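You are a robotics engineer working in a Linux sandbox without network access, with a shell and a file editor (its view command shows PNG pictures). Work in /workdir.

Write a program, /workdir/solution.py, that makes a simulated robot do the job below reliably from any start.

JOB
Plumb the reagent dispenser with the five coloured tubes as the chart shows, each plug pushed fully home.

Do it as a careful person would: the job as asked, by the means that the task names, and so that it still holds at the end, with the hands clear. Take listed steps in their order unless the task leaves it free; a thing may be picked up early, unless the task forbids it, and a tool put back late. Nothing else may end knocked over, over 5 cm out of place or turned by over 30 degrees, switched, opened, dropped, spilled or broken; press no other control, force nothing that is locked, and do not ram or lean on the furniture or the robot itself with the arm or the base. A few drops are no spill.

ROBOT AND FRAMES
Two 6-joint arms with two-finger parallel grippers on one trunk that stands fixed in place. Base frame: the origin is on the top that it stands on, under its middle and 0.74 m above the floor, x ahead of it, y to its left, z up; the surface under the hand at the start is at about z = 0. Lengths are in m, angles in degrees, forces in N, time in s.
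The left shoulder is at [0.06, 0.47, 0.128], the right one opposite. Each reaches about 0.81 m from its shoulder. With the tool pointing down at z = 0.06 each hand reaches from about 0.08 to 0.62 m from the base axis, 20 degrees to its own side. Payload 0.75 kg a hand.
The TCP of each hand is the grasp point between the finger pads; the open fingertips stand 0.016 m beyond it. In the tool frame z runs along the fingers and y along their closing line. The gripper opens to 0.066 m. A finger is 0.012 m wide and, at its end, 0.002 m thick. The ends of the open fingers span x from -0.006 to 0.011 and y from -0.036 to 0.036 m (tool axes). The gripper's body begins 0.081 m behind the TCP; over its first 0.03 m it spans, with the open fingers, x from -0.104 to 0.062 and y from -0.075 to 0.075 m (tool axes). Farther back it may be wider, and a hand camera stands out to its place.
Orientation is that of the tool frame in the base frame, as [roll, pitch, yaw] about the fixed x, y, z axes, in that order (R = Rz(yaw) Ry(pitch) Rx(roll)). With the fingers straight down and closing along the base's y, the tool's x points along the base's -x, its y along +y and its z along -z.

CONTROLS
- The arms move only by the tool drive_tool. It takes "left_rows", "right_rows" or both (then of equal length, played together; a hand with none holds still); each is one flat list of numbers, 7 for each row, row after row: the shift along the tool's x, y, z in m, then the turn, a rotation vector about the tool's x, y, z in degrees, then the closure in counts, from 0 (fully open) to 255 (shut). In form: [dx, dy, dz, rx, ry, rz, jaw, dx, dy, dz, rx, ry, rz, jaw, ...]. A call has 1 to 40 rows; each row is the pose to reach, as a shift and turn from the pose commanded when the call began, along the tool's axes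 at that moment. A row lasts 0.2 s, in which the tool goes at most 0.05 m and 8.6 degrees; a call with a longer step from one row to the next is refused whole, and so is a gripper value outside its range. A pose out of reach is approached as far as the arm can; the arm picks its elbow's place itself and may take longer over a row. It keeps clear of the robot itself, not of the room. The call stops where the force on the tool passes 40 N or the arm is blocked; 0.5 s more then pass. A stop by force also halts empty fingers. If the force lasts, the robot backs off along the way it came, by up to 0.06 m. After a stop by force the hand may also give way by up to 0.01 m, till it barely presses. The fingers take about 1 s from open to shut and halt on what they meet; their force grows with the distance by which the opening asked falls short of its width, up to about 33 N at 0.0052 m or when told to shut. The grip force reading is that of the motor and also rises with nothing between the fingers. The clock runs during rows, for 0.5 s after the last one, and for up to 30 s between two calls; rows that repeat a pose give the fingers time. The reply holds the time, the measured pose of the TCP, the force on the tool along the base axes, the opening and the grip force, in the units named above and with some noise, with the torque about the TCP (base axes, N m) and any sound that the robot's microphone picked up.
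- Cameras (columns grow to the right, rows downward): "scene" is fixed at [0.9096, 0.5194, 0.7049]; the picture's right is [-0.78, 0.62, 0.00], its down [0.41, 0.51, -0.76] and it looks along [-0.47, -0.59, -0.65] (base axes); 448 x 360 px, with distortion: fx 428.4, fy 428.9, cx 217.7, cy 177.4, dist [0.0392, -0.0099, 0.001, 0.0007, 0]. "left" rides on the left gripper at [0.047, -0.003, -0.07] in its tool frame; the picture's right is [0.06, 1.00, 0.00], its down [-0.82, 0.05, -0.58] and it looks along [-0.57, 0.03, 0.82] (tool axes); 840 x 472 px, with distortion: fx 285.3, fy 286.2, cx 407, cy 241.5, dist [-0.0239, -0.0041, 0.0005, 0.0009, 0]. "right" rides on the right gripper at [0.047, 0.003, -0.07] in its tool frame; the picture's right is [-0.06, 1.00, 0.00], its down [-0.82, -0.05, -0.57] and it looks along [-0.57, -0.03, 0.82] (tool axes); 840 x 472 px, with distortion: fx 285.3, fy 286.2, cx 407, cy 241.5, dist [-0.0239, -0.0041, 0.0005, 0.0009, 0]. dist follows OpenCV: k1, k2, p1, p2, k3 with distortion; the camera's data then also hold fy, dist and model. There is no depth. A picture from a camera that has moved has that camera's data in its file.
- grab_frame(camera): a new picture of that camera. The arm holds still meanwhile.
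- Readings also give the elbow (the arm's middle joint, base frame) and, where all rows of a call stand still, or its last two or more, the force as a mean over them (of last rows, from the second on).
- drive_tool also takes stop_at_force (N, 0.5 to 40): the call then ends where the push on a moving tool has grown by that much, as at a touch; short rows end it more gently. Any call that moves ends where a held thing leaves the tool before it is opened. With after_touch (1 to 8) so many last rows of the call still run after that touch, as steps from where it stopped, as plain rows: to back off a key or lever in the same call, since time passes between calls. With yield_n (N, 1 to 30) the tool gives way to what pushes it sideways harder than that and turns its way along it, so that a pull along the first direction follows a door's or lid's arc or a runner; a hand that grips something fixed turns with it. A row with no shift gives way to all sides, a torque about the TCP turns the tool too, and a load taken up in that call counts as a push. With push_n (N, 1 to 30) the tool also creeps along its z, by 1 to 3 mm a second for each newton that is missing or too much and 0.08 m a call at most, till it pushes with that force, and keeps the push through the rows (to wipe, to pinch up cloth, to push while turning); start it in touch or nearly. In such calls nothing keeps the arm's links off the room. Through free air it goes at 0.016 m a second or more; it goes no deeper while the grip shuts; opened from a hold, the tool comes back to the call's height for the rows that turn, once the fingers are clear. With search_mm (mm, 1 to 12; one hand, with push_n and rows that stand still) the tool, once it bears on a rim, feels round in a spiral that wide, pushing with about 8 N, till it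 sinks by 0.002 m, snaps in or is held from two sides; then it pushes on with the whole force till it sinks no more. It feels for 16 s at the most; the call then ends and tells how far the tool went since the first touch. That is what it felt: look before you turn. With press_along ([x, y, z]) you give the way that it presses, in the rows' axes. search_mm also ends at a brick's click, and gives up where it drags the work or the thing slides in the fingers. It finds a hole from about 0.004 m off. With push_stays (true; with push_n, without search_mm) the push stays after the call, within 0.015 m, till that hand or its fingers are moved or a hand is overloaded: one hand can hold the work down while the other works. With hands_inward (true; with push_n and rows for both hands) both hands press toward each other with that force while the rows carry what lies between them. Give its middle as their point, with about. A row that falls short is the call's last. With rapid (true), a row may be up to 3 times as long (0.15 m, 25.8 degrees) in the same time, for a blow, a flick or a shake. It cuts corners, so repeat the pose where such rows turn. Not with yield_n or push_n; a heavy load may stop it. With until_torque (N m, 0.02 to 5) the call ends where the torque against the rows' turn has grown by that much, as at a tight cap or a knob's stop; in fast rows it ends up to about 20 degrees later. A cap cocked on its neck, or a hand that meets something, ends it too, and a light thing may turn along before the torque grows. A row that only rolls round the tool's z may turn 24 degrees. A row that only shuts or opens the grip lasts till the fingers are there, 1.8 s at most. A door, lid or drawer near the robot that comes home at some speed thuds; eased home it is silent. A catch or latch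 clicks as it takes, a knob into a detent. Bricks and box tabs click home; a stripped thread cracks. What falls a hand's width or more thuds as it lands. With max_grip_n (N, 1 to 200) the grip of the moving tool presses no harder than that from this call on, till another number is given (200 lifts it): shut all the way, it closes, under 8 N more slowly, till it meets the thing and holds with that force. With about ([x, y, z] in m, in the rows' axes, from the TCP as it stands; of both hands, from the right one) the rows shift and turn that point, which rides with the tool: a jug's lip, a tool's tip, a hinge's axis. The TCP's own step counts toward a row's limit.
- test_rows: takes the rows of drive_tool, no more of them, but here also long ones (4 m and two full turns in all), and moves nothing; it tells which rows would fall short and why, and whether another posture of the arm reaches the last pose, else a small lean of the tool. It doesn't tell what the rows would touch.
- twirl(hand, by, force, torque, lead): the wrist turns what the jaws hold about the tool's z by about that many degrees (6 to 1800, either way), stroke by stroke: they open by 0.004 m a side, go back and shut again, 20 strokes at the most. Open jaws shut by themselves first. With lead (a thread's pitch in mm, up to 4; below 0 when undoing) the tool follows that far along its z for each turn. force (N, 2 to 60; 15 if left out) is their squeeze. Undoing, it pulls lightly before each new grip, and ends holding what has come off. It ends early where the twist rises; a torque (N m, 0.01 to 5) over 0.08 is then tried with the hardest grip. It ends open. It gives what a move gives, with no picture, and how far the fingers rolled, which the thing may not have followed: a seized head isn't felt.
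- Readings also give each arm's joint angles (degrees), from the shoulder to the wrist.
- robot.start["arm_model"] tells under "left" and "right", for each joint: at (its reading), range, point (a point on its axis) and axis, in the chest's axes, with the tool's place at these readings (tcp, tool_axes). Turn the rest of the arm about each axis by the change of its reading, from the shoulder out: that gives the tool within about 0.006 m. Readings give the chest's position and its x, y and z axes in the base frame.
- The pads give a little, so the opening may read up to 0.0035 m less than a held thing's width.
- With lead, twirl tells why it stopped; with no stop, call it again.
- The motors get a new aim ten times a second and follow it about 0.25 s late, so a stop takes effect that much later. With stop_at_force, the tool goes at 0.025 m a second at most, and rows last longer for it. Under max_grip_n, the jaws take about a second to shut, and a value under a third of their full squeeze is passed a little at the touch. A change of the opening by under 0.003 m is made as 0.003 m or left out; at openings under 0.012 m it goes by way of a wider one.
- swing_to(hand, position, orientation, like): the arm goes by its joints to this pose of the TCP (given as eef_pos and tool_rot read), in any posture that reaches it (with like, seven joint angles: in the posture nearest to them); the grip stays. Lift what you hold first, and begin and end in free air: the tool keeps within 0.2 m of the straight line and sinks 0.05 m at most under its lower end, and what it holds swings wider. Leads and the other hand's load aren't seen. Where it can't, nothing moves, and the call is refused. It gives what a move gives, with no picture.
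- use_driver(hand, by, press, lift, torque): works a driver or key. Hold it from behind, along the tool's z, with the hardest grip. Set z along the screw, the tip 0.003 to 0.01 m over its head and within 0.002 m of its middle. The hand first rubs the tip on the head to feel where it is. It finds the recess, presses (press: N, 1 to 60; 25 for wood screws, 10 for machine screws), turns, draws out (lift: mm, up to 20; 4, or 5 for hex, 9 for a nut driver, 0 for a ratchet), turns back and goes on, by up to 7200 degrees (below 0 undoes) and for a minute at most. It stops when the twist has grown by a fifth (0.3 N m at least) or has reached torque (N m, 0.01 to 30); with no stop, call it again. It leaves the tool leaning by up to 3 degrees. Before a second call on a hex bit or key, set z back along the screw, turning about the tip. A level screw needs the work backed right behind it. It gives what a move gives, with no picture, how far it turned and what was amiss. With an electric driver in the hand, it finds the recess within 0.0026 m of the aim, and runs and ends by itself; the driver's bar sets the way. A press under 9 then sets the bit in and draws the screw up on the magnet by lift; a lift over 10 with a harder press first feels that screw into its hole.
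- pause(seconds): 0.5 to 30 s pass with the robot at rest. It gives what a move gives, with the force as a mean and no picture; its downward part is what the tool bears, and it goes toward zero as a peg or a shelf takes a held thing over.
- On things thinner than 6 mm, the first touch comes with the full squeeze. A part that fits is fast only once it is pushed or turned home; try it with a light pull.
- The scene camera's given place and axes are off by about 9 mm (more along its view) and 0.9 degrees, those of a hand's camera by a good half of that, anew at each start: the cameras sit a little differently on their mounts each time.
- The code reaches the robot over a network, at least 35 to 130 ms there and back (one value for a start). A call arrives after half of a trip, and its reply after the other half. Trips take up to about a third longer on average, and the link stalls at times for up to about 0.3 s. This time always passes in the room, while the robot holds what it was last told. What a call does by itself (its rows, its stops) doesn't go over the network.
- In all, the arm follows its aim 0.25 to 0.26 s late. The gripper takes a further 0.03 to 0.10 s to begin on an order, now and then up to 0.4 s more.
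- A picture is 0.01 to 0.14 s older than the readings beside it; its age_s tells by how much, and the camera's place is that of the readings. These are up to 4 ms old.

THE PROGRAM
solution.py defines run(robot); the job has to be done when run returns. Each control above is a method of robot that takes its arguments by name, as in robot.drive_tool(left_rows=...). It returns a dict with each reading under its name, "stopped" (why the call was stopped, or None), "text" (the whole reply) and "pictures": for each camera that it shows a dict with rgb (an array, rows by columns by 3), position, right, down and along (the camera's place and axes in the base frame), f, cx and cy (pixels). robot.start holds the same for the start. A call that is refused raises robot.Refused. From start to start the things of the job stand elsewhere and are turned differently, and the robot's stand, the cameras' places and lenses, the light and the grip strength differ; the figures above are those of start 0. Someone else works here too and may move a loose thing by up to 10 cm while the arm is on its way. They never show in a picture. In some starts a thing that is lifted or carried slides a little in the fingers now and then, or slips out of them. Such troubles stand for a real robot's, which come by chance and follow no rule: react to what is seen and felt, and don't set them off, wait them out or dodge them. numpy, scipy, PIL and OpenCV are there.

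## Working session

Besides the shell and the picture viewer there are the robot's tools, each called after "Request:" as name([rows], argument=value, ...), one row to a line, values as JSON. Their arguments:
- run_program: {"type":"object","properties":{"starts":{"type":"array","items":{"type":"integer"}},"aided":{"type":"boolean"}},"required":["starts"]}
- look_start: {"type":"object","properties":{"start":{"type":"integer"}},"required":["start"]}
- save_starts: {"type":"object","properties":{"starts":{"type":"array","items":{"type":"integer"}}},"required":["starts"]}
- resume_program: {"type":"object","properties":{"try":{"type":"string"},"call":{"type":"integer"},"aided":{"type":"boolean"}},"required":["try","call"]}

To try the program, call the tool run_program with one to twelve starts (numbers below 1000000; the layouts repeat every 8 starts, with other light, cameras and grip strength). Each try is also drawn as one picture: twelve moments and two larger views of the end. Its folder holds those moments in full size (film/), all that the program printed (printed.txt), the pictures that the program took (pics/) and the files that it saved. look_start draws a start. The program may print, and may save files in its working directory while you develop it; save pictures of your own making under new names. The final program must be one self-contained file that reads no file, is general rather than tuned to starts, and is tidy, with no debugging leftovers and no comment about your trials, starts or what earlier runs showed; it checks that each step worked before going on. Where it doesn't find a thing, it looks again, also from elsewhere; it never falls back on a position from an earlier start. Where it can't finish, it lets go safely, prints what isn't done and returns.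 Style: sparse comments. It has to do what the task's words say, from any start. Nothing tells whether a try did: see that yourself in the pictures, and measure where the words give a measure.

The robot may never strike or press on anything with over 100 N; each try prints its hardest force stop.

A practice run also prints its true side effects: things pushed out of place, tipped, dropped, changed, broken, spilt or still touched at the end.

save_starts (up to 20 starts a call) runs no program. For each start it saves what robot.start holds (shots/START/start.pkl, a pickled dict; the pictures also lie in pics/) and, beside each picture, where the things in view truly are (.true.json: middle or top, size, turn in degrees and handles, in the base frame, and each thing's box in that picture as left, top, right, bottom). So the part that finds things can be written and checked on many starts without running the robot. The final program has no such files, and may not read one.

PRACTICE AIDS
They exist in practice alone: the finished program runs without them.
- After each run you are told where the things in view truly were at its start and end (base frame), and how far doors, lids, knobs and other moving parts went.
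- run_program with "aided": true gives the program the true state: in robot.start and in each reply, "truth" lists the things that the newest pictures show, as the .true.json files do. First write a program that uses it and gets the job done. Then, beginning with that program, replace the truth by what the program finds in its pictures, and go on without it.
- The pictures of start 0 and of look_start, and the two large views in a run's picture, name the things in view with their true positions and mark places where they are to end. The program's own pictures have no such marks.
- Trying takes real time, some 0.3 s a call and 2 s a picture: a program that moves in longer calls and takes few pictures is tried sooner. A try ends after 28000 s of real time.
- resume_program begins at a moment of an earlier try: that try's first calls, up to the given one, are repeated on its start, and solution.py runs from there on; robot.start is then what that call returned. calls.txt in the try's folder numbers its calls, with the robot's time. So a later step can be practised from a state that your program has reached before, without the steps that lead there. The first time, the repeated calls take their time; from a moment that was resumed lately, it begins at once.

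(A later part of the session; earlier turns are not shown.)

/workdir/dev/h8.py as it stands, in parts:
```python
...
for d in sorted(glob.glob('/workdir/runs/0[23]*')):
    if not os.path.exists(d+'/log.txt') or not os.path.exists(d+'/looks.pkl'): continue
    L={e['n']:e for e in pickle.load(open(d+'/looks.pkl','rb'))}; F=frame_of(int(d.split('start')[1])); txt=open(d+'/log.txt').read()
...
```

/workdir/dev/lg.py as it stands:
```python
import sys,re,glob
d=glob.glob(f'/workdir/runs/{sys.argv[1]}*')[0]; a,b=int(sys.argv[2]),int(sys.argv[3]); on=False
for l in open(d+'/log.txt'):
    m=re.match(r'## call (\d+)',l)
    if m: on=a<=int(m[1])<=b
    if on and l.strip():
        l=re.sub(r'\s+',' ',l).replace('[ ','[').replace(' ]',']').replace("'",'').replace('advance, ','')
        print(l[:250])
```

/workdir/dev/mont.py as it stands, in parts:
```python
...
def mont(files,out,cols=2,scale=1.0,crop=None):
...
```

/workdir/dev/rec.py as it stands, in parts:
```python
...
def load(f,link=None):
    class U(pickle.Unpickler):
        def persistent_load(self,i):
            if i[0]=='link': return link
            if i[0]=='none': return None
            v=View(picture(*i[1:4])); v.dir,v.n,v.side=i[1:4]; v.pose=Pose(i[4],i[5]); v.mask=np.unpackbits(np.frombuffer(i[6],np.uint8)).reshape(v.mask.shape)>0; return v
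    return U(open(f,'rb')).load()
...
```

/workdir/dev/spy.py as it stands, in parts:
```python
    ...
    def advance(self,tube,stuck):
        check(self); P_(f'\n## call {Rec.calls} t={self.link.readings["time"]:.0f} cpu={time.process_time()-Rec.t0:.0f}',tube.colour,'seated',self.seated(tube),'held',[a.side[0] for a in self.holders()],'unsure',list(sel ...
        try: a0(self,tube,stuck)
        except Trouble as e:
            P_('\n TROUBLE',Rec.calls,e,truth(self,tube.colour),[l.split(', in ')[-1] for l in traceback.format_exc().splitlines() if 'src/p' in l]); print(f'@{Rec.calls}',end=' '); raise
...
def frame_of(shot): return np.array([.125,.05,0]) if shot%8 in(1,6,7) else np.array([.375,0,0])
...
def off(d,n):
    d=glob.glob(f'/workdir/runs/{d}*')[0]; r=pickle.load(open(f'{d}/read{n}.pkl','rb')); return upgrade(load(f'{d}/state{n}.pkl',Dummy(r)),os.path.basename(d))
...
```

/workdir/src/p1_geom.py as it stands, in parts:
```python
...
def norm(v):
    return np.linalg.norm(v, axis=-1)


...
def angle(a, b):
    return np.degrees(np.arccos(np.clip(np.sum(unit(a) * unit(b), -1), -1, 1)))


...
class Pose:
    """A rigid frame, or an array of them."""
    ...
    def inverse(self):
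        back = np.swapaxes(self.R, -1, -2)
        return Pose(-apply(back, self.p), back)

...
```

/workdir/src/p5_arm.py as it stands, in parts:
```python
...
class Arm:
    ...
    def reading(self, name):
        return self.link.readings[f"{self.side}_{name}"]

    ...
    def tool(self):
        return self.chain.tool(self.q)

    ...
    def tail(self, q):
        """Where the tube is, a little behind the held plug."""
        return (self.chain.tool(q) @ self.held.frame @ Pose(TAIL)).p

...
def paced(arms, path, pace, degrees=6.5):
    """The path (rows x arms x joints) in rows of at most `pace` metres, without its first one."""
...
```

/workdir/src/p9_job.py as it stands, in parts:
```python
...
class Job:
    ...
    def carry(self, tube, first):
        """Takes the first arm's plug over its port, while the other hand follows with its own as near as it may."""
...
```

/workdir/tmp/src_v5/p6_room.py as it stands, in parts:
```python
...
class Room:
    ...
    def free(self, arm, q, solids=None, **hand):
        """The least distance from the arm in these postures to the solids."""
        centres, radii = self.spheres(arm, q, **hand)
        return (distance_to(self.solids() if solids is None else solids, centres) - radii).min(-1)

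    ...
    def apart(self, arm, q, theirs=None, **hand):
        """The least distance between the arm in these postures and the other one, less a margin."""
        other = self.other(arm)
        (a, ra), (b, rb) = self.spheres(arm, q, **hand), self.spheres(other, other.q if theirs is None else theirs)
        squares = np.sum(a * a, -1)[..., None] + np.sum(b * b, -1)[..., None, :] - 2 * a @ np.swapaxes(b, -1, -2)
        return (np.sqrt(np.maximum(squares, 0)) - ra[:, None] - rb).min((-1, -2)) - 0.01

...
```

View /workdir/tmp/m.png

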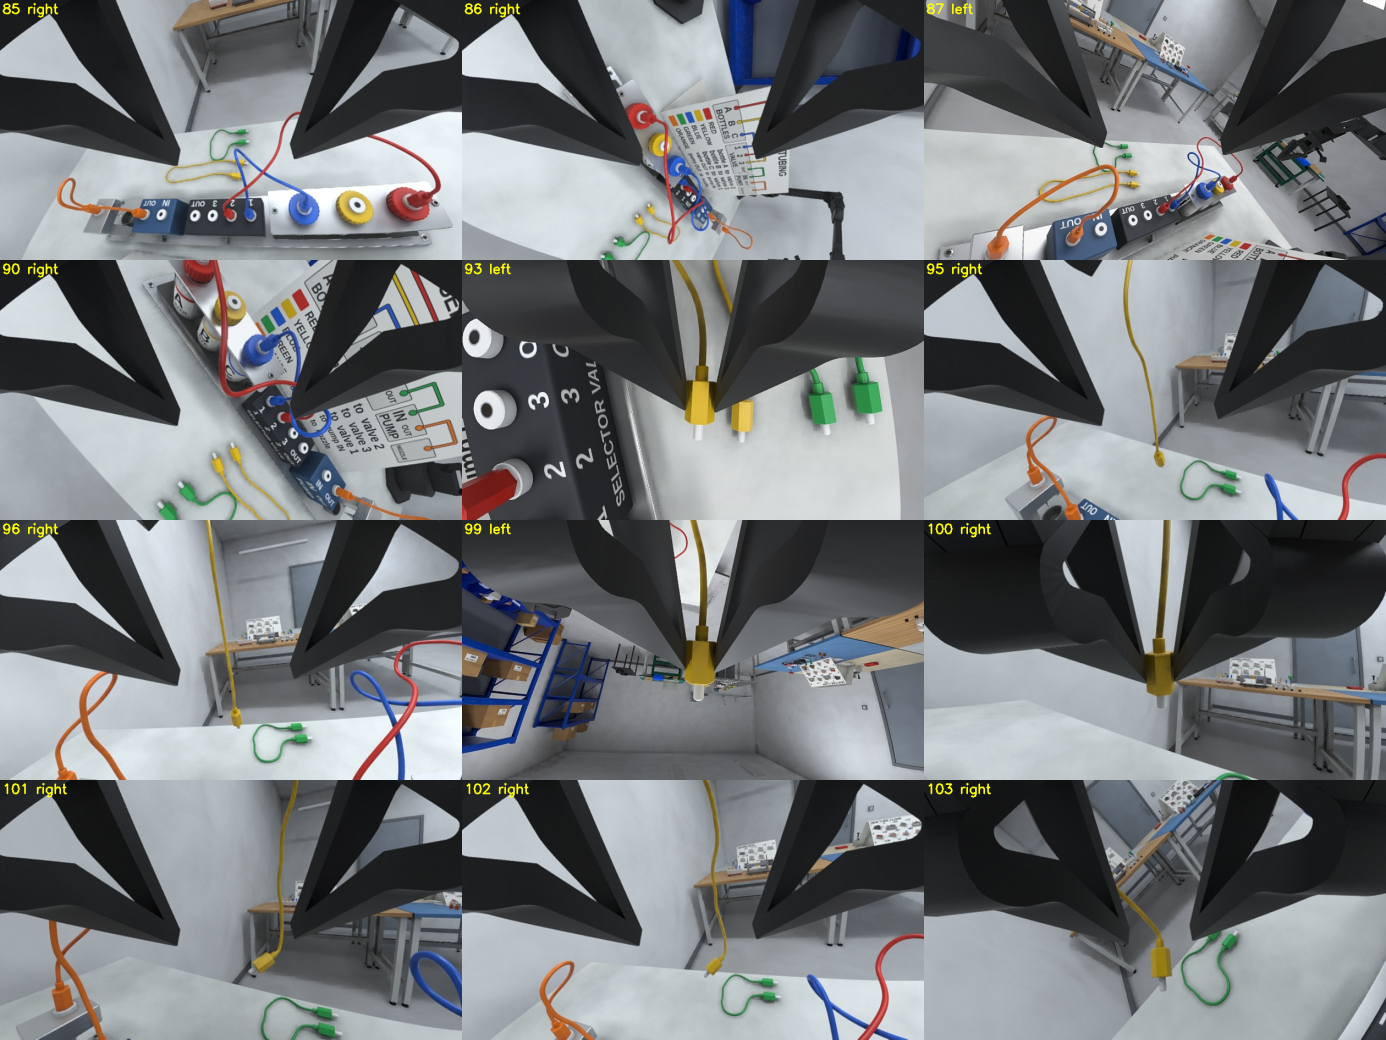

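```bash
cd /workdir/dev; sed -n 333,339p ../runs/035_start44/calls.txt; cat > k3.py <<'E'
from spy import *
job=off('035_start44',334); tube=[t for t in job.tubes if t.colour=='yellow'][0]
def follow(arms,path,pace=0):
    p=core.paced(arms,np.concatenate([[[a.q for a in arms]],path]),pace); print(len(p),[a.side for a in arms])
    for i,r in enumerate(p):
        if i%2==0: print(i,*[f'{r[k].round()} {(a.chain.tool(r[k])@a.held.frame).p.round(2)} {(a.chain.tool(r[k])@a.held.frame).R[:,2].round(1)}' for k,a in enumerate(arms)],round(job.room.apart(arms[0],r[0],r[1])*1e3),[round(job.room.free(a,r[k])*1e3) for k,a in enumerate(arms)])
core.follow=follow
job.carry(tube,job.arms[0])
E
python k3.py; cat > r1.py <<'E'
from spy import *
def run(robot):
    ims=[cv2.resize(robot.grab_frame(camera=c)['pictures'][c]['rgb'][...,::-1],None,fx=s,fy=s) for c,s in (('scene',1.9),('left',1),('right',1))]
    mont.mont(ims,'m.png',2,.8)
E
```

```text
333 541.7 s grab_frame
334 542.0 s grab_frame
335 550.0 s drive_tool
336 554.2 s drive_tool
337 555.0 s swing_to
338 556.2 s drive_tool
339 559.2 s drive_tool
43 ['left', 'right']
0 [29. 19. 58. 96. 46. 95.] [0.12 0.05 0.51] [ 0.1 -0.4  0.9] [ 62.  38.  69. -70.  34.  74.] [0.1  0.06 0.14] [ 0.3  0.1 -1. ] 112 [172, 23]
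2 [27. 17. 65. 96. 47. 85.] [0.13 0.07 0.47] [ 0.  -0.5  0.9] [ 62.  30.  76. -68.  30.  78.] [0.08 0.06 0.18] [ 0.2  0.2 -1. ] 117 [182, 49]
4 [25. 22. 56. 88. 48. 87.] [0.16 0.06 0.46] [-0.  -0.6  0.8] [ 61.  27.  74. -63.  29.  76.] [0.08 0.05 0.23] [ 0.2  0.3 -0.9] 104 [170, 65]
6 [25. 30. 44. 78. 47. 93.] [0.19 0.06 0.46] [-0.  -0.6  0.8] [ 60.  25.  70. -56.  28.  73.] [0.09 0.05 0.28] [ 0.2  0.4 -0.9] 108 [157, 82]
8 [25. 31. 45. 76. 49. 80.] [0.2  0.05 0.42] [-0.2 -0.7  0.6] [ 60.  23.  73. -57.  28.  74.] [0.09 0.05 0.28] [ 0.2  0.4 -0.9] 94 [152, 83]
10 [26. 33. 47. 75. 51. 66.] [0.19 0.04 0.38] [-0.3 -0.8  0.5] [ 60.  21.  75. -57.  28.  76.] [0.08 0.04 0.27] [ 0.2  0.4 -0.9] 84 [148, 86]
12 [26. 35. 48. 73. 53. 53.] [0.19 0.03 0.34] [-0.5 -0.8  0.3] [ 60.  19.  78. -57.  28.  78.] [0.08 0.03 0.27] [ 0.1  0.4 -0.9] 75 [143, 88]
14 [27. 36. 50. 71. 54. 40.] [0.19 0.02 0.31] [-0.6 -0.8  0.1] [ 59.  18.  81. -57.  28.  79.] [0.07 0.02 0.26] [ 0.1  0.4 -0.9] 80 [126, 87]
16 [28. 37. 50. 70. 56. 28.] [0.18 0.02 0.28] [-0.7 -0.8 -0. ] [ 60.  16.  83. -57.  30.  80.] [0.06 0.01 0.26] [ 0.1  0.4 -0.9] 78 [112, 78]
18 [29. 38. 51. 68. 58. 16.] [0.16 0.01 0.26] [-0.7 -0.7 -0.2] [ 61.  15.  86. -57.  33.  80.] [ 0.06 -0.    0.25] [ 0.1  0.3 -0.9] 71 [103, 81]
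20 [30. 39. 52. 67. 60.  4.] [0.15 0.   0.24] [-0.7 -0.6 -0.4] [ 62.  14.  88. -57.  35.  80.] [ 0.05 -0.01  0.24] [ 0.1  0.3 -0.9] 66 [100, 76]
22 [31. 39. 52. 65. 62. -9.] [ 0.14 -0.    0.23] [-0.7 -0.5 -0.5] [ 63.  12.  90. -57.  37.  80.] [ 0.04 -0.02  0.24] [ 0.1  0.3 -1. ] 62 [86, 74]
24 [ 32.  39.  52.  64.  64. -20.] [ 0.12 -0.01  0.22] [-0.7 -0.3 -0.7] [ 63.  10.  92. -57.  40.  80.] [ 0.03 -0.04  0.24] [ 0.1  0.2 -1. ] 57 [76, 77]
26 [ 33.  40.  52.  62.  66. -31.] [ 0.11 -0.01  0.22] [-0.6 -0.2 -0.8] [ 63.   8.  94. -57.  43.  79.] [ 0.03 -0.05  0.24] [ 0.1  0.2 -1. ] 58 [79, 79]
28 [ 34.  40.  52.  61.  68. -43.] [ 0.1  -0.02  0.21] [-0.4 -0.2 -0.9] [ 64.   6.  96. -57.  46.  79.] [ 0.02 -0.07  0.24] [ 0.1  0.2 -1. ] 60 [75, 80]
30 [ 34.  40.  51.  60.  71. -54.] [ 0.08 -0.02  0.2 ] [-0.3 -0.1 -0.9] [ 63.   3.  99. -56.  49.  79.] [ 0.02 -0.1   0.24] [ 0.1  0.1 -1. ] 71 [73, 81]
32 [ 35.  41.  51.  58.  74. -65.] [ 0.07 -0.02  0.19] [-0.2 -0.1 -1. ] [ 63.   0. 102. -56.  51.  79.] [ 0.01 -0.12  0.24] [ 0.1  0.1 -1. ] 93 [73, 66]
34 [ 36.  41.  51.  57.  78. -77.] [ 0.05 -0.02  0.18] [-0.1 -0.  -1. ] [ 62.  -3. 105. -56.  54.  79.] [ 0.01 -0.15  0.24] [ 0.1  0.1 -1. ] 118 [73, 56]
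36 [ 37.  42.  51.  55.  82. -88.] [ 0.04 -0.01  0.17] [ 0. -0. -1.] [ 61.  -5. 109. -56.  55.  79.] [ 0.   -0.18  0.23] [ 0.1  0.  -1. ] 143 [56, 46]
38 [  37.   43.   51.   54.   87. -100.] [ 0.02 -0.01  0.15] [ 0.1 -0.1 -1. ] [ 60.  -8. 114. -55.  56.  79.] [-0.   -0.2   0.21] [ 0. -0. -1.] 156 [39, 51]
40 [  38.   44.   53.   53.   89. -106.] [0.01 0.   0.13] [ 0.1 -0.1 -1. ] [ 59.  -8. 119. -56.  55.  81.] [-0.   -0.22  0.19] [ 0. -0. -1.] 168 [28, 47]
42 [ 38.  45.  56.  55.  87. -98.] [-0.    0.    0.11] [ 0. -0. -1.] [ 58.  -6. 122. -59.  50.  88.] [-0.   -0.22  0.16] [-0.  0. -1.] 164 [22, 18]
```

Request:
resume_program(try="035_start44", call=336, aided=true)

```text
start 44: the program ran to its end; ended at 554 s after 3 calls; force stops 1, the hardest at 40 N; side effects: plumb yellow tube b is still touched; picture: runs/037_start44/film.png
truly, at the start (base frame, m): red tube middle [0.474, -0.253, 0.003]; red plug middle [0.497, -0.131, 0.007], turned -85.0 degrees; red plug middle [0.461, -0.13, 0.007], turned -78.0 degrees; yellow tube middle [0.49, 0.08, 0.003]; yellow plug middle [0.503, -0.041, 0.007], turned -94.0 degrees; yellow plug middle [0.468, -0.031, 0.007], turned -122.0 degrees; blue tube middle [0.532, 0.146, 0.003]; blue plug middle [0.56, 0.062, 0.007], turned -80.0 degrees; blue plug middle [0.524, 0.058, 0.007], turned -81.0 degrees; green tube middle [0.57, 0.021, 0.003]; green plug middle [0.6, -0.044, 0.007], turned -91.0 degrees; green plug middle [0.564, -0.044, 0.007], turned -174.0 degrees; orange tube middle [0.525, -0.28, 0.003]; orange plug middle [0.555, -0.197, 0.007], turned -93.0 degrees; orange plug middle [0.519, -0.191, 0.007], turned -94.0 degrees; rinse bottle middle [0.375, -0.157, 0.064], turned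 90.0 degrees
truly, at the end (base frame, m): red tube middle [0.42, -0.162, 0.17]; red plug middle [0.375, -0.293, 0.129], turned -95.0 degrees; red plug middle [0.375, -0.036, 0.07], turned -152.0 degrees; yellow tube middle [0.386, -0.048, 0.158]; yellow plug middle [0.319, -0.124, 0.136], turned -123.0 degrees; yellow plug middle [0.352, -0.05, 0.164], turned -132.0 degrees; blue tube middle [0.403, -0.098, 0.158]; blue plug middle [0.375, -0.072, 0.07], turned -69.0 degrees; blue plug middle [0.375, -0.157, 0.129], turned -14.0 degrees; green tube middle [0.57, 0.021, 0.003]; green plug middle [0.6, -0.044, 0.007], turned -83.0 degrees; green plug middle [0.564, -0.045, 0.007], turned -63.0 degrees; orange tube middle [0.379, 0.167, 0.177]; orange plug middle [0.375, 0.142, 0.082], turned -94.0 degrees; orange plug middle [0.375, 0.221, 0.116], turned -130.0 degrees; rinse bottle middle [0.375, -0.158, 0.064], turned 90.0 degrees
```

View /workdir/runs/037_start44/m.png

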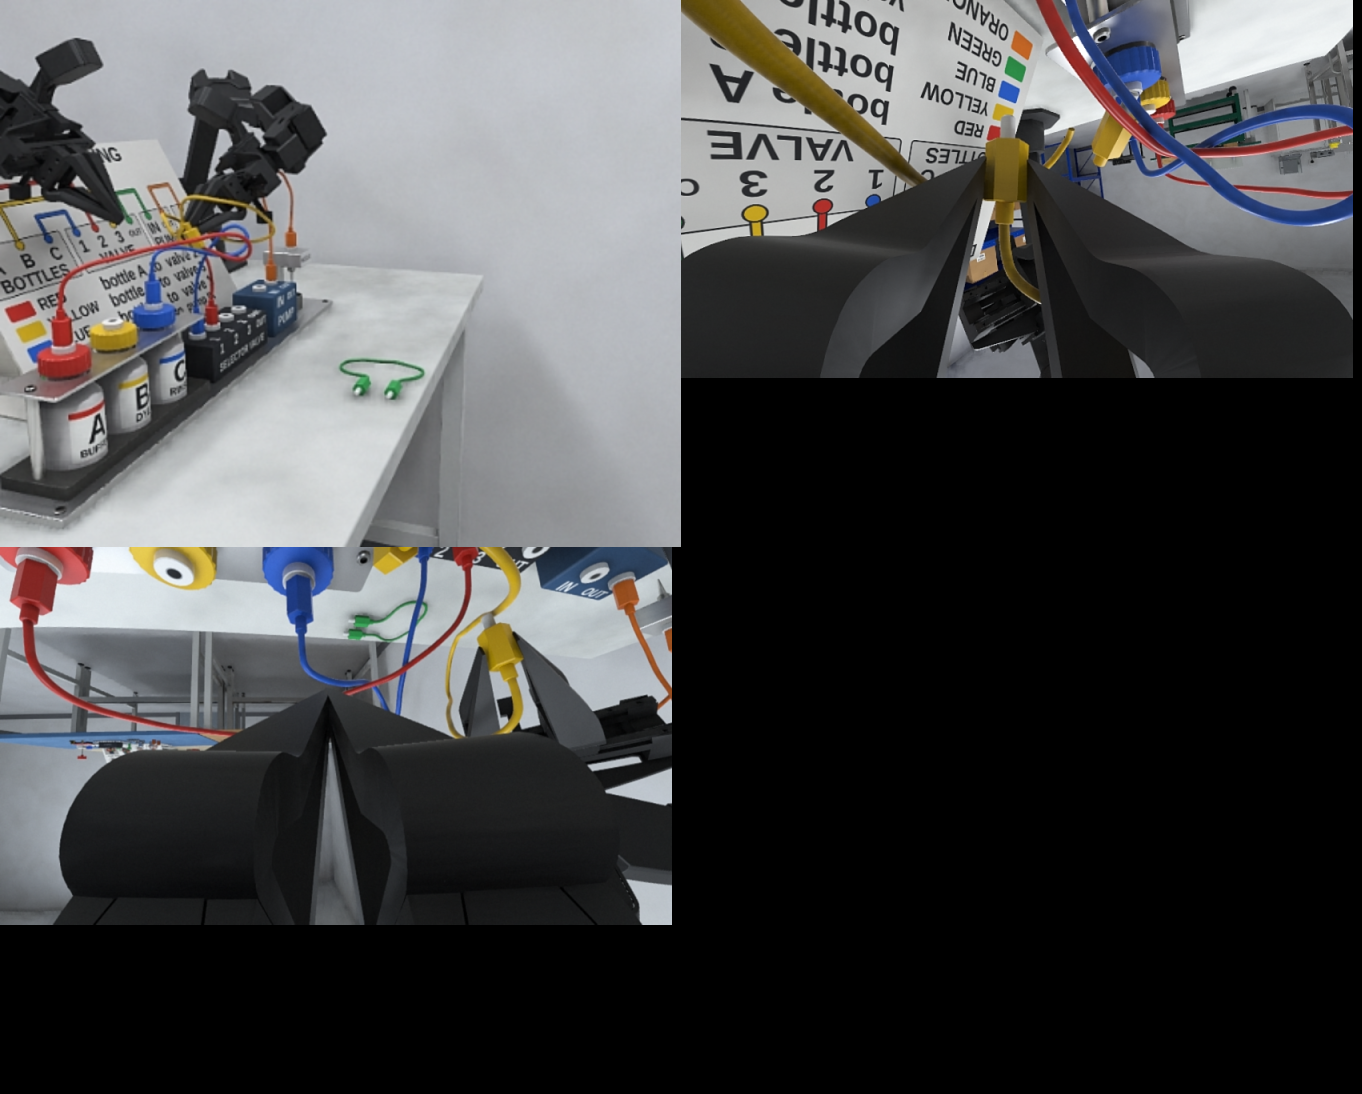

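```bash
cd /workdir/dev; python - <<'E'
from spy import *
for n in (334,338):
    job=off('035_start44',n)
    for a in job.arms: print(n,a.side,a.q.round(),a.aim.round(),a.tool.p.round(3),a.tool.R[:,2].round(2),a.reading('joint angles'))
E
```

```text
334 left [ 30.  20.  54.  97.  45. 100.] [30. 19. 53. 97. 45. 99.] [0.111 0.055 0.525] [ 0.25 -0.93  0.26] [30.1, 20.1, 0.0, 53.5, 96.4, 44.9, 99.7]
334 right [ 62.  42.  66. -70.  35.  72.] [ 61.  42.  65. -70.  35.  72.] [0.103 0.062 0.125] [ 0.8   0.37 -0.47] [61.5, 42.0, 0.0, 66.2, -70.1, 35.2, 71.9]Traceback (most recent call last):
  File "<stdin>", line 4, in <module>
AttributeError: 'NoneType' object has no attribute 'round'
```

```bash
cd /workdir/dev; cat > k4.py <<'E'
import sys
from spy import *
class Stop(Exception): pass
def follow(arms,path,pace=0):
    p=core.paced(arms,np.concatenate([[[a.q for a in arms]],path]),pace); out=[]
    for k,a in enumerate(arms):
        o=arms[1-k]; T=a.chain.tool(p[:,k]); e=(T.inverse()@Pose(o.tail(p[:,1-k]))).p
        az=np.degrees(np.unwrap(np.arctan2(e[:,1],-e[:,0]))); pol=angle(e,UP); ta=angle(e,-a.held.axis); i=np.argmax(ta)
        out.append(f'{a.side[0]}{"H" if a.tool.p[2]>o.tool.p[2] else " "} az {az[0]:4.0f}>{az[-1]:4.0f} max{np.abs(az).max():4.0f} tailang {ta.max():3.0f} (pol {pol[i]:3.0f} d {norm(e[i])*100:2.0f})')
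    print(TAG,*sorted(out,key=lambda s:s[1]!='H'),f'dmin {norm(e).min()*100:.0f}',flush=True); raise Stop
core.follow=follow
for d in sorted(glob.glob('/workdir/runs/'+sys.argv[1]+'*')):
    txt=open(d+'/log.txt').read()
    for m in re.finditer(r"## call (\d+) t=\d+ cpu=\d+ (\w+) seated \[\] held \['l', 'r'\]",txt):
        job=off(os.path.basename(d),int(m[1])); tube=[t for t in job.tubes if t.colour==m[2]][0]; TAG=f'{d[-2:]} {m[1]:>3} {m[2][0]}'
        try: job.advance(tube,False)
        except Stop: pass
        except Exception as e: print(TAG,repr(e))
E
python k4.py 035
```

```text
41  64 o rH az   -5> -15 max  49 tailang 100 (pol  35 d  8) l  az   -8>  54 max  54 tailang  99 (pol  41 d  9) dmin 7
41 147 b lH az    6>  24 max  67 tailang 110 (pol  25 d  7) r  az    8> -45 max  46 tailang 108 (pol  25 d 10) dmin 8
41 293 r rH az   -2>-332 max 332 tailang 137 (pol  16 d 28) l  az   -1>  43 max  43 tailang  73 (pol  65 d 27) dmin 27
41 404 g lH az   -9> -68 max  71 tailang  92 (pol  65 d  7) r  az   43> -32 max  56 tailang 109 (pol  19 d  9) dmin 8
41 534 y lH az   -1> 433 max 433 tailang 141 (pol  15 d 20) r  az   -1>-281 max 281 tailang 137 (pol   9 d 27) dmin 21
42  66 o rH az   -1>  -0 max  54 tailang 103 (pol  26 d 12) l  az    7>  27 max  27 tailang  98 (pol  32 d  9) dmin 11
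42 184 b lH az    4>   4 max  74 tailang 116 (pol  18 d  8) r  az    9> -35 max  35 tailang 108 (pol  22 d 10) dmin 8
42 263 r rH az   -8>-360 max 360 tailang 160 (pol  40 d 27) l  az    0>  26 max  26 tailang  73 (pol  63 d 27) dmin 26
42 366 y lH az   -3> 303 max 303 tailang 154 (pol  80 d 10) r  az   -2>  80 max  82 tailang 109 (pol  48 d 15) dmin 12
42 483 g rH az  -18>-319 max 319 tailang 155 (pol  42 d 13) l  az    4> -66 max 112 tailang 106 (pol  90 d 13) dmin 9
42 742 r lH az  -26> -66 max  78 tailang 119 (pol  19 d 21) r  az  -37> -10 max  44 tailang 121 (pol   6 d 28) dmin 19
43  66 o rH az   -9>   4 max  66 tailang 113 (pol  19 d 11) l  az   -6>  10 max  10 tailang  99 (pol  29 d  9) dmin 11
43 157 b lH az    4> -11 max  52 tailang 115 (pol  13 d  7) r  az    7> -26 max  26 tailang 108 (pol  20 d 10) dmin 9
43 254 r rH az   -9>-360 max 360 tailang 163 (pol  39 d 30) l  az    2> -32 max  49 tailang  85 (pol  31 d 28) dmin 26
43 369 y lH az    8> 312 max 312 tailang 171 (pol  61 d 14) r  az   -2>  94 max 160 tailang 142 (pol  17 d 32) dmin 14
43 525 g rH az   30> 244 max 244 tailang 178 (pol  60 d 10) l  az   11> -32 max  32 tailang  35 (pol 102 d 13) dmin 9
44  72 o rH az  -10>   4 max  70 tailang 115 (pol  17 d 11) l  az   -5>  10 max  10 tailang  99 (pol  29 d  9) dmin 11
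44 153 b lH az    7> 346 max 347 tailang 132 (pol   4 d 12) r  az    3> -13 max  14 tailang 109 (pol  19 d 10) dmin 10
44 239 r rH az  -10>-350 max 350 tailang 172 (pol  60 d 23) l  az    6> -22 max  22 tailang  73 (pol  57 d 28) dmin 18
44 334 y lH az    7> 400 max 408 tailang 148 (pol  84 d 12) r  az   -5>  94 max  94 tailang 106 (pol  49 d 13) dmin 12
44 655 g rH az   25> 227 max 254 tailang 146 (pol  62 d  6) l  az   13>   4 max  58 tailang  89 (pol  51 d 14) dmin 6
45  69 b lH az    6> 361 max 361 tailang 134 (pol  16 d  8) r  az    6> -28 max  28 tailang 109 (pol  19 d 10) dmin 8
45 162 r rH az   -8>-360 max 360 tailang 156 (pol  33 d 22) l  az    3>   6 max  13 tailang  73 (pol  55 d 27) dmin 22
45 240 o rH az   -1>   3 max  53 tailang 105 (pol  24 d 11) l  az   10>   9 max  10 tailang  99 (pol  29 d  9) dmin 11
45 352 y lH az    1> 401 max 401 tailang 169 (pol  43 d 14) r  az   -1>  97 max  97 tailang 105 (pol  68 d 25) dmin 17
45 464 g lH az    3> 289 max 289 tailang 161 (pol  74 d 11) r  az  -16> -79 max  79 tailang  77 (pol  97 d  7) dmin 7
46  94 o rH az  -32> -12 max  64 tailang  93 (pol  45 d  9) l  az  -13>  50 max  50 tailang  99 (pol  37 d  9) dmin 9
46 171 b lH az   11>  27 max  69 tailang 100 (pol  39 d  7) r  az   11> -58 max  58 tailang 108 (pol  31 d 10) dmin 9
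46 546 g lH az    6> -67 max 120 tailang 103 (pol  91 d 17) r  az   11> -44 max 119 tailang 127 (pol  36 d 17) dmin 11
47  70 o rH az  -24> -15 max  68 tailang  82 (pol  70 d  6) l  az   -2>  64 max  64 tailang  99 (pol  46 d  9) dmin 6
47 167 b lH az    3>  27 max  53 tailang  99 (pol  34 d  7) r  az    9> -56 max  57 tailang 109 (pol  26 d 10) dmin 7
47 282 r rH az   -4>  27 max  27 tailang 100 (pol  28 d 30) l  az  -11>  41 max  41 tailang  77 (pol  58 d 36) dmin 26
47 390 g lH az    3> -69 max  69 tailang  84 (pol  73 d  8) r  az   13> -29 max  48 tailang 104 (pol  23 d 16) dmin 9
47 515 y lH az    3>  77 max 120 tailang 118 (pol  82 d 23) r  az   -1>-102 max 102 tailang  98 (pol  94 d 23) dmin 22
```

```bash
cd /workdir/dev; for s in 41 43 45 47; do echo "== $s"; python lg.py 035_start$s 0 999 | awk '/^## /{if(t)printf "%s",b; b="";t=0} {b=b $0 "\n"} /TROUBLE/{t=1} END{if(t)printf "%s",b}' | cut -c1-220; done; python lg.py 035_start42 500 800 | grep -v '^ follow' | cut -c1-260
```

```text
== 41
## call 227 t=360 cpu=46 red seated [] held [r] unsure [] 
 hanging want [0.14 -0.15 0.07] at [0.149 -0.126 0.077] held r [0.136 -0.13 0.495] [-0.03 0.38 0.92] tilt 32 cost 1.0 lean 53 clear 16 
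 TROUBLE 236 the plug is no longer where it was [([0.136, -0.131, 0.499], -87.0, 158), ([0.128, -0.157, 0.055], -89.0, 3)] [catch, close_in] 
## call 236 t=376 cpu=48 red seated [] held [r] unsure [] 
 hanging want [0.17 -0.15 0.07] at [0.149 -0.161 0.05] held r [0.17 -0.129 0.494] [-0.02 0.39 0.92] tilt 5 cost 6.4 lean 53 clear 16 
 hanging want [0.14 -0.15 0.07] at [0.152 -0.142 0.076] held r [0.161 -0.118 0.514] [-0.02 0.39 0.92] tilt 23 cost 1.9 lean 53 clear 16 
 follow 72 [-1.9 -8.1 -4.4 -19.1 11.1 -9.] tilt 4 
 follow 73 [-0.4 2.5 2.8 -3.9 -1.8 1.1] tilt 2 
 TROUBLE 255 a pose is out of reach [([0.16, -0.118, 0.518], -87.0, 157), ([0.149, -0.146, 0.074], -89.0, 3)] [catch, close_in, settle, slide, straight] 
== 43
## call 332 t=513 cpu=60 yellow seated [] held [l] unsure [] 
 TROUBLE 344 the free plug was not found [([0.112, 0.038, 0.472], -90.0, 157), ([0.092, 0.057, 0.053], -75.0, 9)] [catch, spot_hanging] 
== 45
## call 314 t=506 cpu=61 yellow seated [] held [l] unsure [] 
 <drag l c314 140 deepest 6> hanging want [0.11 0.06 0.07] at [0.127 0.067 0.052] held l [0.12 0.028 0.467] [0.15 -0.58 0.8] tilt 8 cost 4.3 lean 47 clear 8 
 follow 94 [-3.2 0.6 3. 0.1 2. -2.8] tilt 6 
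 follow 95 [0.4 1.4 -0.4 -0.7 2.2 -1.9] tilt 4 
 TROUBLE 328 the fingers did not close on the plug [([0.14, 0.076, 0.056], -96.0, 4), ([0.119, 0.03, 0.471], -74.0, 143)] [catch, close_in, grab] 
## call 424 t=694 cpu=84 green seated [] held [l] unsure [] 
 hanging want [0.14 0.06 0.1] at [0.168 0.074 0.116] held l [0.152 0.015 0.366] [0.21 -0.75 0.63] tilt 20 cost 1.8 lean 53 clear 13 
 follow 125 [-2.5 0.7 1.3 -4. 6.4 4.6] tilt 15 
 follow 126 [-0.1 0.1 1.5 0.3 -1.3 0.7] tilt 16 
 TROUBLE 439 the fingers did not close on the plug [([0.179, 0.078, 0.118], -103.0, 18), ([0.15, 0.016, 0.371], -57.0, 128)] [catch, close_in, grab] 
== 47
## call 260 t=400 cpu=50 red seated [] held [r] unsure [] 
 hanging want [0.14 -0.15 0.07] at [0.017 -0.411 0.216] held r [0.133 -0.129 0.495] [-0.11 0.37 0.92] tilt 71 cost [] lean [] clear [] 
 TROUBLE 265 the hanging tube has caught on something [([0.131, -0.13, 0.496], -66.0, 157), ([0.123, -0.153, 0.054], -71.0, 11)] [catch] 
## call 362 t=562 cpu=66 green seated [] held [l] unsure [] 
 hanging want [0.14 0.06 0.07] at [0.108 0.075 0.082] held l [0.131 0.028 0.344] [-0.15 -0.59 0.8] tilt 20 cost 1.5 lean 53 clear 16 
 TROUBLE 372 the plug is no longer where it was [([0.13, 0.028, 0.348], -106.0, 143), ([0.08, 0.099, 0.124], -10.0, 16)] [catch, close_in] 
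## call 475 t=747 cpu=83 yellow seated [] held [l] unsure [] 
 hanging want [0.14 -0.12 0.07] at [0.126 -0.109 0.058] held l [0.134 -0.142 0.469] [-0.1 -0.38 0.92] tilt 7 cost 0.8 lean 53 clear 16 
 follow 124 [-2.1 -0.3 -2.7 -6.9 -6.9 -25.5] tilt 2 
 follow 125 [-3.8 -0.2 -3.2 0.4 0.3 2.4] tilt 2 
 follow 126 [-5.5 -0.9 0.3 -1. -2.2 -2.] tilt 4 
 follow 127 [-6.5 -0.1 0.2 -0.5 -2.3 3.] tilt 6 
 follow 128 [-12.2 1. 0. -0.3 -0. -2.4] tilt 6 
 TROUBLE 496 the fingers did not close on the plug [([0.132, -0.142, 0.471], -105.0, 157), ([0.061, -0.111, 0.052], -73.0, 2)] [catch, close_in, grab] 
## call 509 t=833 cpu=96 green seated [valve OUT] held [r] unsure [] 
 held r 129 gap 0.013 pad [-2.4 0. -2.8] lean 66.3 chg 0.9 0.1 66/0.52 T 64/68 
 port pump IN hd -140 fix [1.5 -0.1 0.4 0. 0.2 0.1] 29 0.54 tip [-0.4 -1.4 4.9] tilt 0.8 
 [1N 9.7] [4N 9.7] [7N 9.6] [1N 9.8] [4N 9.7] [7N 9.7] [1N 9.7] [4N 8.1] [7N 5.9] held r 130 gap 0.0128 pad [-2.3 -0. -2.8] lean 66.3 chg 0.1 0.1 67/0.48 T 67 
 [8N 3.9] [11N -0.3 snap] [0N -0.1] home pump IN 131 0.3 true [-1.0] d12 e7 
 <drag r c536 353 deepest 8> 
 traced [132, 133, 134, 135, 136, 137, 138, 139] {orange: 793, blue: 622, red: 374, yellow: 954, green: 490} cpu 5 
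 home nozzle 140 0.2 true [-1.0] d14 e22 
 home pump OUT 141 -0.1 true [-1.0] d18 e26 
 home pump IN 141 -0.1 true [-1.0] d16 e30 
 home valve 1 142 -0.4 true [-1.0] d19 e29 
 home bottle C 142 0.6 true [-1.0] d15 e12 
 home valve 2 142 1.4 true [1.0] d20 e26 
 home bottle B 142 0.7 true [-1.0] d16 e11 
 home bottle A 143 None true [] d14 e29 
 home bottle A 144 None true [] d17 e2 
 home bottle A 145 None true [] d15 e28 
 home valve 3 146 -0.0 true [-1.0] d19 e23 
 home valve OUT 147 -0.4 true [-1.0] d17 e28 
 gauged 8 {nozzle: 0.2, pump OUT: -0.1, valve 1: -0.4, bottle C: 0.6, valve 2: 1.4, bottle A: inf, valve 3: -0.0, bottle B: 0.7, valve OUT: -0.4, pump IN: -0.1} 
## call 579 t=997 cpu=111 red seated [valve 2, bottle A] held [] unsure [bottle A] 
 home bottle A 148 None true [] d13 e19 
 TROUBLE 587 the fingers did not close on the plug [([0.279, -0.034, -0.117], 160.0, 30), ([0.001, -0.037, 0.072], -125.0, 3)] [retake, grab] 
## call 587 t=1008 cpu=111 red seated [valve 2] held [] unsure [] 
 TROUBLE 609 no loose plug within reach [([0.279, -0.034, -0.117], 160.0, 30), ([0.001, -0.037, 0.072], -125.0, 3)] [pick] 
## call 609 t=1038 cpu=112 red seated [valve 2] held [] unsure [] 
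 TROUBLE 631 no loose plug within reach [([0.279, -0.034, -0.117], 160.0, 30), ([0.001, -0.037, 0.072], -125.0, 3)] [pick] 
## call 631 t=1069 cpu=114 red seated [valve 2] held [] unsure [] 
 TROUBLE 653 no loose plug within reach [([0.279, -0.034, -0.117], 160.0, 30), ([0.001, -0.037, 0.072], -125.0, 3)] [pick] 
## call 653 t=1100 cpu=116 red seated [valve 2] held [] unsure [] 
 TROUBLE 675 no loose plug within reach [([0.279, -0.034, -0.117], 160.0, 30), ([0.001, -0.037, 0.072], -125.0, 3)] [pick] 
## call 675 t=1130 cpu=118 red seated [valve 2] held [] unsure [] STUCK 
 home valve 2 189 2.8 true [1.0] d13 e17 
 [-8N 32.3 pop] held l 190 gap 0.0137 pad [3. 0.2 -0.6] lean 54.6 chg 2.5 2.0 56/0.56 T 49/57 
## call 685 t=1145 cpu=119 red seated [] held [l] unsure [] 
 hanging want [0.14 -0.03 0.07] at [-0.043 0.103 0.18] held l [0.197 0.018 0.46] [0.75 0.65 0.15] tilt 42 cost 10.6 lean 59 clear 16 
 TROUBLE 697 the hanging tube has caught on something [([-0.015, -0.078, 0.113], 46.0, 50), ([0.197, 0.017, 0.461], -14.0, 98)] [catch] 
## call 697 t=1170 cpu=123 red seated [] held [l] unsure [] 
 hanging want [0.11 -0.06 0.07] at [-0.013 -0.076 0.108] held l [0.162 -0.016 0.462] [0.75 0.64 0.15] tilt 51 cost 8.4 lean 75 clear 16 
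 TROUBLE 703 the hanging tube has caught on something [([-0.015, -0.075, 0.106], 38.0, 48), ([0.163, -0.016, 0.463], -14.0, 98)] [catch] 
## call 703 t=1182 cpu=125 red seated [] held [l] unsure [] STUCK 
 laid l [0.166 0.419 0.009] 90 dip 0 
## call 708 t=1194 cpu=126 red seated [] held [] unsure [] 
 held l 202 gap 0.0141 pad [2.5 -0. -2.5] lean 52.3 chg 2.6 1.2 51/0.49 T -127/53 
## call 725 t=1217 cpu=128 red seated [] held [l] unsure [] 
 hanging want [0.11 -0.06 0.07] at [0.109 -0.077 0.06] held l [0.142 -0.054 0.49] [0.56 0.14 0.82] tilt 30 cost 1.0 lean 53 clear 16 
 held l 207 gap 0.0141 pad [2.2 -0.1 -2.6] lean 51.7 chg 0.3 0.6 52/0.55 T 52/94 
 held r 208 gap 0.0145 pad [-0.3 -0.2 -1.1] lean 53.3 chg 0.4 0.4 53/0.52 T 47/57 
## call 742 t=1243 cpu=131 red seated [] held [l, r] unsure [] 
 <drag l c743 287 deepest 7> held l 209 gap 0.0137 pad [1.6 0.1 -2.1] lean 52.0 chg 0.8 0.4 52/0.59 T 51/53 
 port valve 2 hd 165 fix [1.2 1.2 -0.7 0. 0.2 -0.2] 52 0.8 tip [1.2 2.7 3.] tilt 0.6 
 [1N 10.0] [4N 8.2] held l 210 gap 0.0128 pad [1.9 0.2 -1.8] lean 51.6 chg 0.5 0.4 47/0.56 T 49/55 
 [8N 5.4] [11N 1.2 snap] [0N 1.2] home valve 2 211 0.6 true [-1.0] d12 e17 
## call 758 t=1269 cpu=134 red seated [valve 2] held [r] unsure [] 
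 held r 212 gap 0.0145 pad [-0.3 -0.2 -1.1] lean 53.3 chg 0.0 0.0 56/0.36 T 51/55 
 port bottle A hd -85 fix [-0.4 0.6 -0.6 -0. -0. 0.1] 42 0.62 tip [1.2 0.9 2.8] tilt 0.3 
 [1N 10.9] [4N 11.0] [1N 11.0] [4N 10.9] [7N 10.8] [1N 10.8] [4N 10.9] held r 213 gap 0.0145 pad [-1. -0.1 -0.9] lean 53.5 chg 0.8 0.5 59/0.41 T 51/55 
 port bottle A hd -84 fix [-0.4 0.3 -0.7 -0. -0. 0.1] 40 0.59 tip [-0.5 -0. 4.4] tilt 0.5 
 [1N 10.9] [4N 11.0] [1N 10.9] [4N 10.9] [7N 10.7] [1N 10.5] [4N 8.4] held r 214 gap 0.0145 pad [-1. -0.1 -0.9] lean 53.5 chg 0.0 0.0 59/0.35 T 51/55 
 [8N 5.4] [11N 0.9 snap] [0N 1.6] home bottle A 215 0.9 true [-1.0] d12 e18 
```

```bash
cd /workdir/dev; cat > k5.py <<'E'
import sys
from spy import *
d=glob.glob('/workdir/runs/'+sys.argv[1]+'*')[0]; F=frame_of(int(d.split('start')[1])); last=None
for e in pickle.load(open(d+'/looks.pkl','rb')):
    P=sorted(((np.array(t['centre'])-F).round(3).tolist() for t in e['truth'] if t['name']==sys.argv[2]+' plug'),key=lambda p:p[1])
    if e['call']>int(sys.argv[3]) and P and (last is None or len(P)!=len(last) or np.abs(np.array(P)-last).max()>.0015): print(e['n'],e['call'],e['side'],P); last=P
E
python k5.py 035_start42 red 300 | head -30; python lg.py 035_start42 279 510 | grep -v '^ follow' | grep '##\|drag\|traced' | cut -c1-200; echo; python k5.py 035_start44 red 300 | head -30
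```

```text
77 305 right [[0.0, -0.293, 0.129], [0.0, -0.036, 0.07]]
120 470 left [[0.001, -0.037, 0.072], [0.279, -0.034, -0.117]]
190 685 left [[0.0, -0.036, 0.106], [0.277, -0.035, -0.113]]
191 689 right [[-0.015, -0.078, 0.113], [0.197, 0.017, 0.46]]
196 701 right [[-0.015, -0.075, 0.106], [0.163, -0.016, 0.462]]
198 712 left [[0.069, 0.043, 0.007], [0.155, 0.411, 0.008]]
202 725 left [[0.069, 0.043, 0.007], [0.148, 0.401, 0.043]]
203 729 right [[0.11, -0.08, 0.062], [0.14, -0.053, 0.492]]
209 746 left [[0.0, -0.293, 0.158], [0.0, -0.033, 0.083]]
210 751 left [[-0.001, -0.293, 0.157], [-0.001, -0.036, 0.077]]
211 757 left [[-0.001, -0.293, 0.157], [-0.001, -0.036, 0.07]]
212 763 right [[-0.001, -0.294, 0.142], [0.0, -0.036, 0.07]]
214 793 right [[0.001, -0.291, 0.137], [0.0, -0.036, 0.07]]
215 799 right [[0.0, -0.292, 0.129], [0.0, -0.036, 0.07]]
## call 289 t=434 cpu=52 red seated [valve 2] held [r] unsure [] 
 traced [78, 79, 80, 81, 82, 83] {orange: 893, blue: 590, red: 1044} cpu 4 
## call 324 t=508 cpu=59 yellow seated [] held [] unsure [] 
## call 339 t=527 cpu=61 yellow seated [] held [l] unsure [] 
## call 349 t=540 cpu=63 yellow seated [] held [l] unsure [] 
## call 366 t=568 cpu=67 yellow seated [] held [l, r] unsure [] 
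## call 383 t=595 cpu=69 yellow seated [valve 3] held [r] unsure [] 
## call 389 t=617 cpu=72 yellow seated [valve 3] held [] unsure [] 
## call 405 t=644 cpu=75 yellow seated [valve 3] held [r] unsure [] 
 traced [107, 108, 109, 110, 111, 112, 113] {orange: 667, blue: 546, red: 911, yellow: 764} cpu 5 
## call 442 t=727 cpu=84 green seated [] held [] unsure [] 
## call 457 t=752 cpu=86 green seated [] held [r] unsure [] 
## call 466 t=766 cpu=88 green seated [] held [r] unsure [] 
 <drag r c466 1288 deepest 11> hanging want [0.17 0.06 0.07] at [0.155 0.053 0.088] held r [0.147 0.078 0.342] [-0.4 0.29 0.87] tilt 15 cost 1.5 lean 53 clear 16 
## call 483 t=792 cpu=91 green seated [] held [l, r] unsure [] 
## call 509 t=833 cpu=96 green seated [valve OUT] held [r] unsure [] 
 <drag r c536 353 deepest 8> 
 traced [132, 133, 134, 135, 136, 137, 138, 139] {orange: 793, blue: 622, red: 374, yellow: 954, green: 490} cpu 5 

89 302 right [[0.0, -0.293, 0.129], [0.0, -0.036, 0.07]]
132 452 right [[-0.001, -0.284, 0.131], [-0.001, -0.036, 0.07]]
133 454 right [[-0.001, -0.035, 0.071], [0.006, -0.018, 0.061]]
134 456 right [[-0.001, -0.035, 0.071], [0.008, -0.017, 0.062]]
135 460 right [[-0.001, -0.035, 0.071], [0.009, -0.015, 0.063]]
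151 534 right [[-0.001, -0.035, 0.071], [0.014, -0.018, 0.061]]
152 536 right [[-0.001, -0.035, 0.071], [0.018, -0.024, 0.063]]
153 538 right [[-0.001, -0.035, 0.071], [0.024, -0.018, 0.062]]
154 546 right [[0.102, -0.039, 0.008], [0.0, -0.036, 0.073]]
167 588 right [[0.058, -0.086, 0.008], [0.0, -0.036, 0.073]]
182 660 left [[0.06, -0.085, 0.008], [0.0, -0.036, 0.073]]
189 693 left [[0.062, -0.088, 0.008], [0.0, -0.036, 0.073]]
190 701 left [[0.071, -0.09, 0.01], [0.0, -0.036, 0.073]]
195 721 left [[0.069, -0.09, 0.01], [0.0, -0.036, 0.073]]
206 759 left [[0.067, -0.096, 0.009], [0.001, -0.036, 0.073]]
211 780 right [[0.067, -0.094, 0.009], [0.001, -0.036, 0.073]]
```

```bash
cd /workdir/dev; cat > pics2.py <<'E'
import sys,glob,os,mont,cv2
ims=[]
for a in sys.argv[3:]:
    run,ns=a.split(':'); d=glob.glob(f'/workdir/runs/{run}*')[0]
    fs=sorted((x for x in glob.glob(d+'/pics/*.png') if '/000_' not in x),key=lambda x:int(os.path.basename(x).split('_')[0]))
    if os.path.exists(d+'/skip'): fs=fs[1:]
    for n in ns.split(','):
        im=cv2.imread(fs[int(n)-1]); im=im if 'scene' in fs[int(n)-1] else im[::-1,::-1].copy(); cv2.putText(im,run[-2:]+'/'+n+' '+fs[int(n)-1].split('_')[-1][:-4],(4,24),0,.8,(0,255,255),2); ims.append(im)
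mont.mont(ims,'/workdir/tmp/m.png',int(sys.argv[1]),float(sys.argv[2]))
E
python - <<'E'
import pickle
for r,a,b in (('43',332,345),('47',362,373),('47',260,266),('41',227,237)):
    print(r,[(e['n'],e['call']) for e in pickle.load(open(f'/workdir/runs/035_start{r}/looks.pkl','rb')) if a<=e['call']<=b])
E
python pics2.py 3 0.55 035_start45:93,94,95,124,125,126 035_start47:124,126,128
```

```text
43 [(91, 332), (92, 336), (93, 338), (94, 340), (95, 342), (96, 344)]
47 [(93, 362), (94, 366), (95, 368), (96, 372)]
47 [(66, 260), (67, 263), (68, 265)]
41 [(64, 227), (65, 230), (66, 232), (67, 236)]
```

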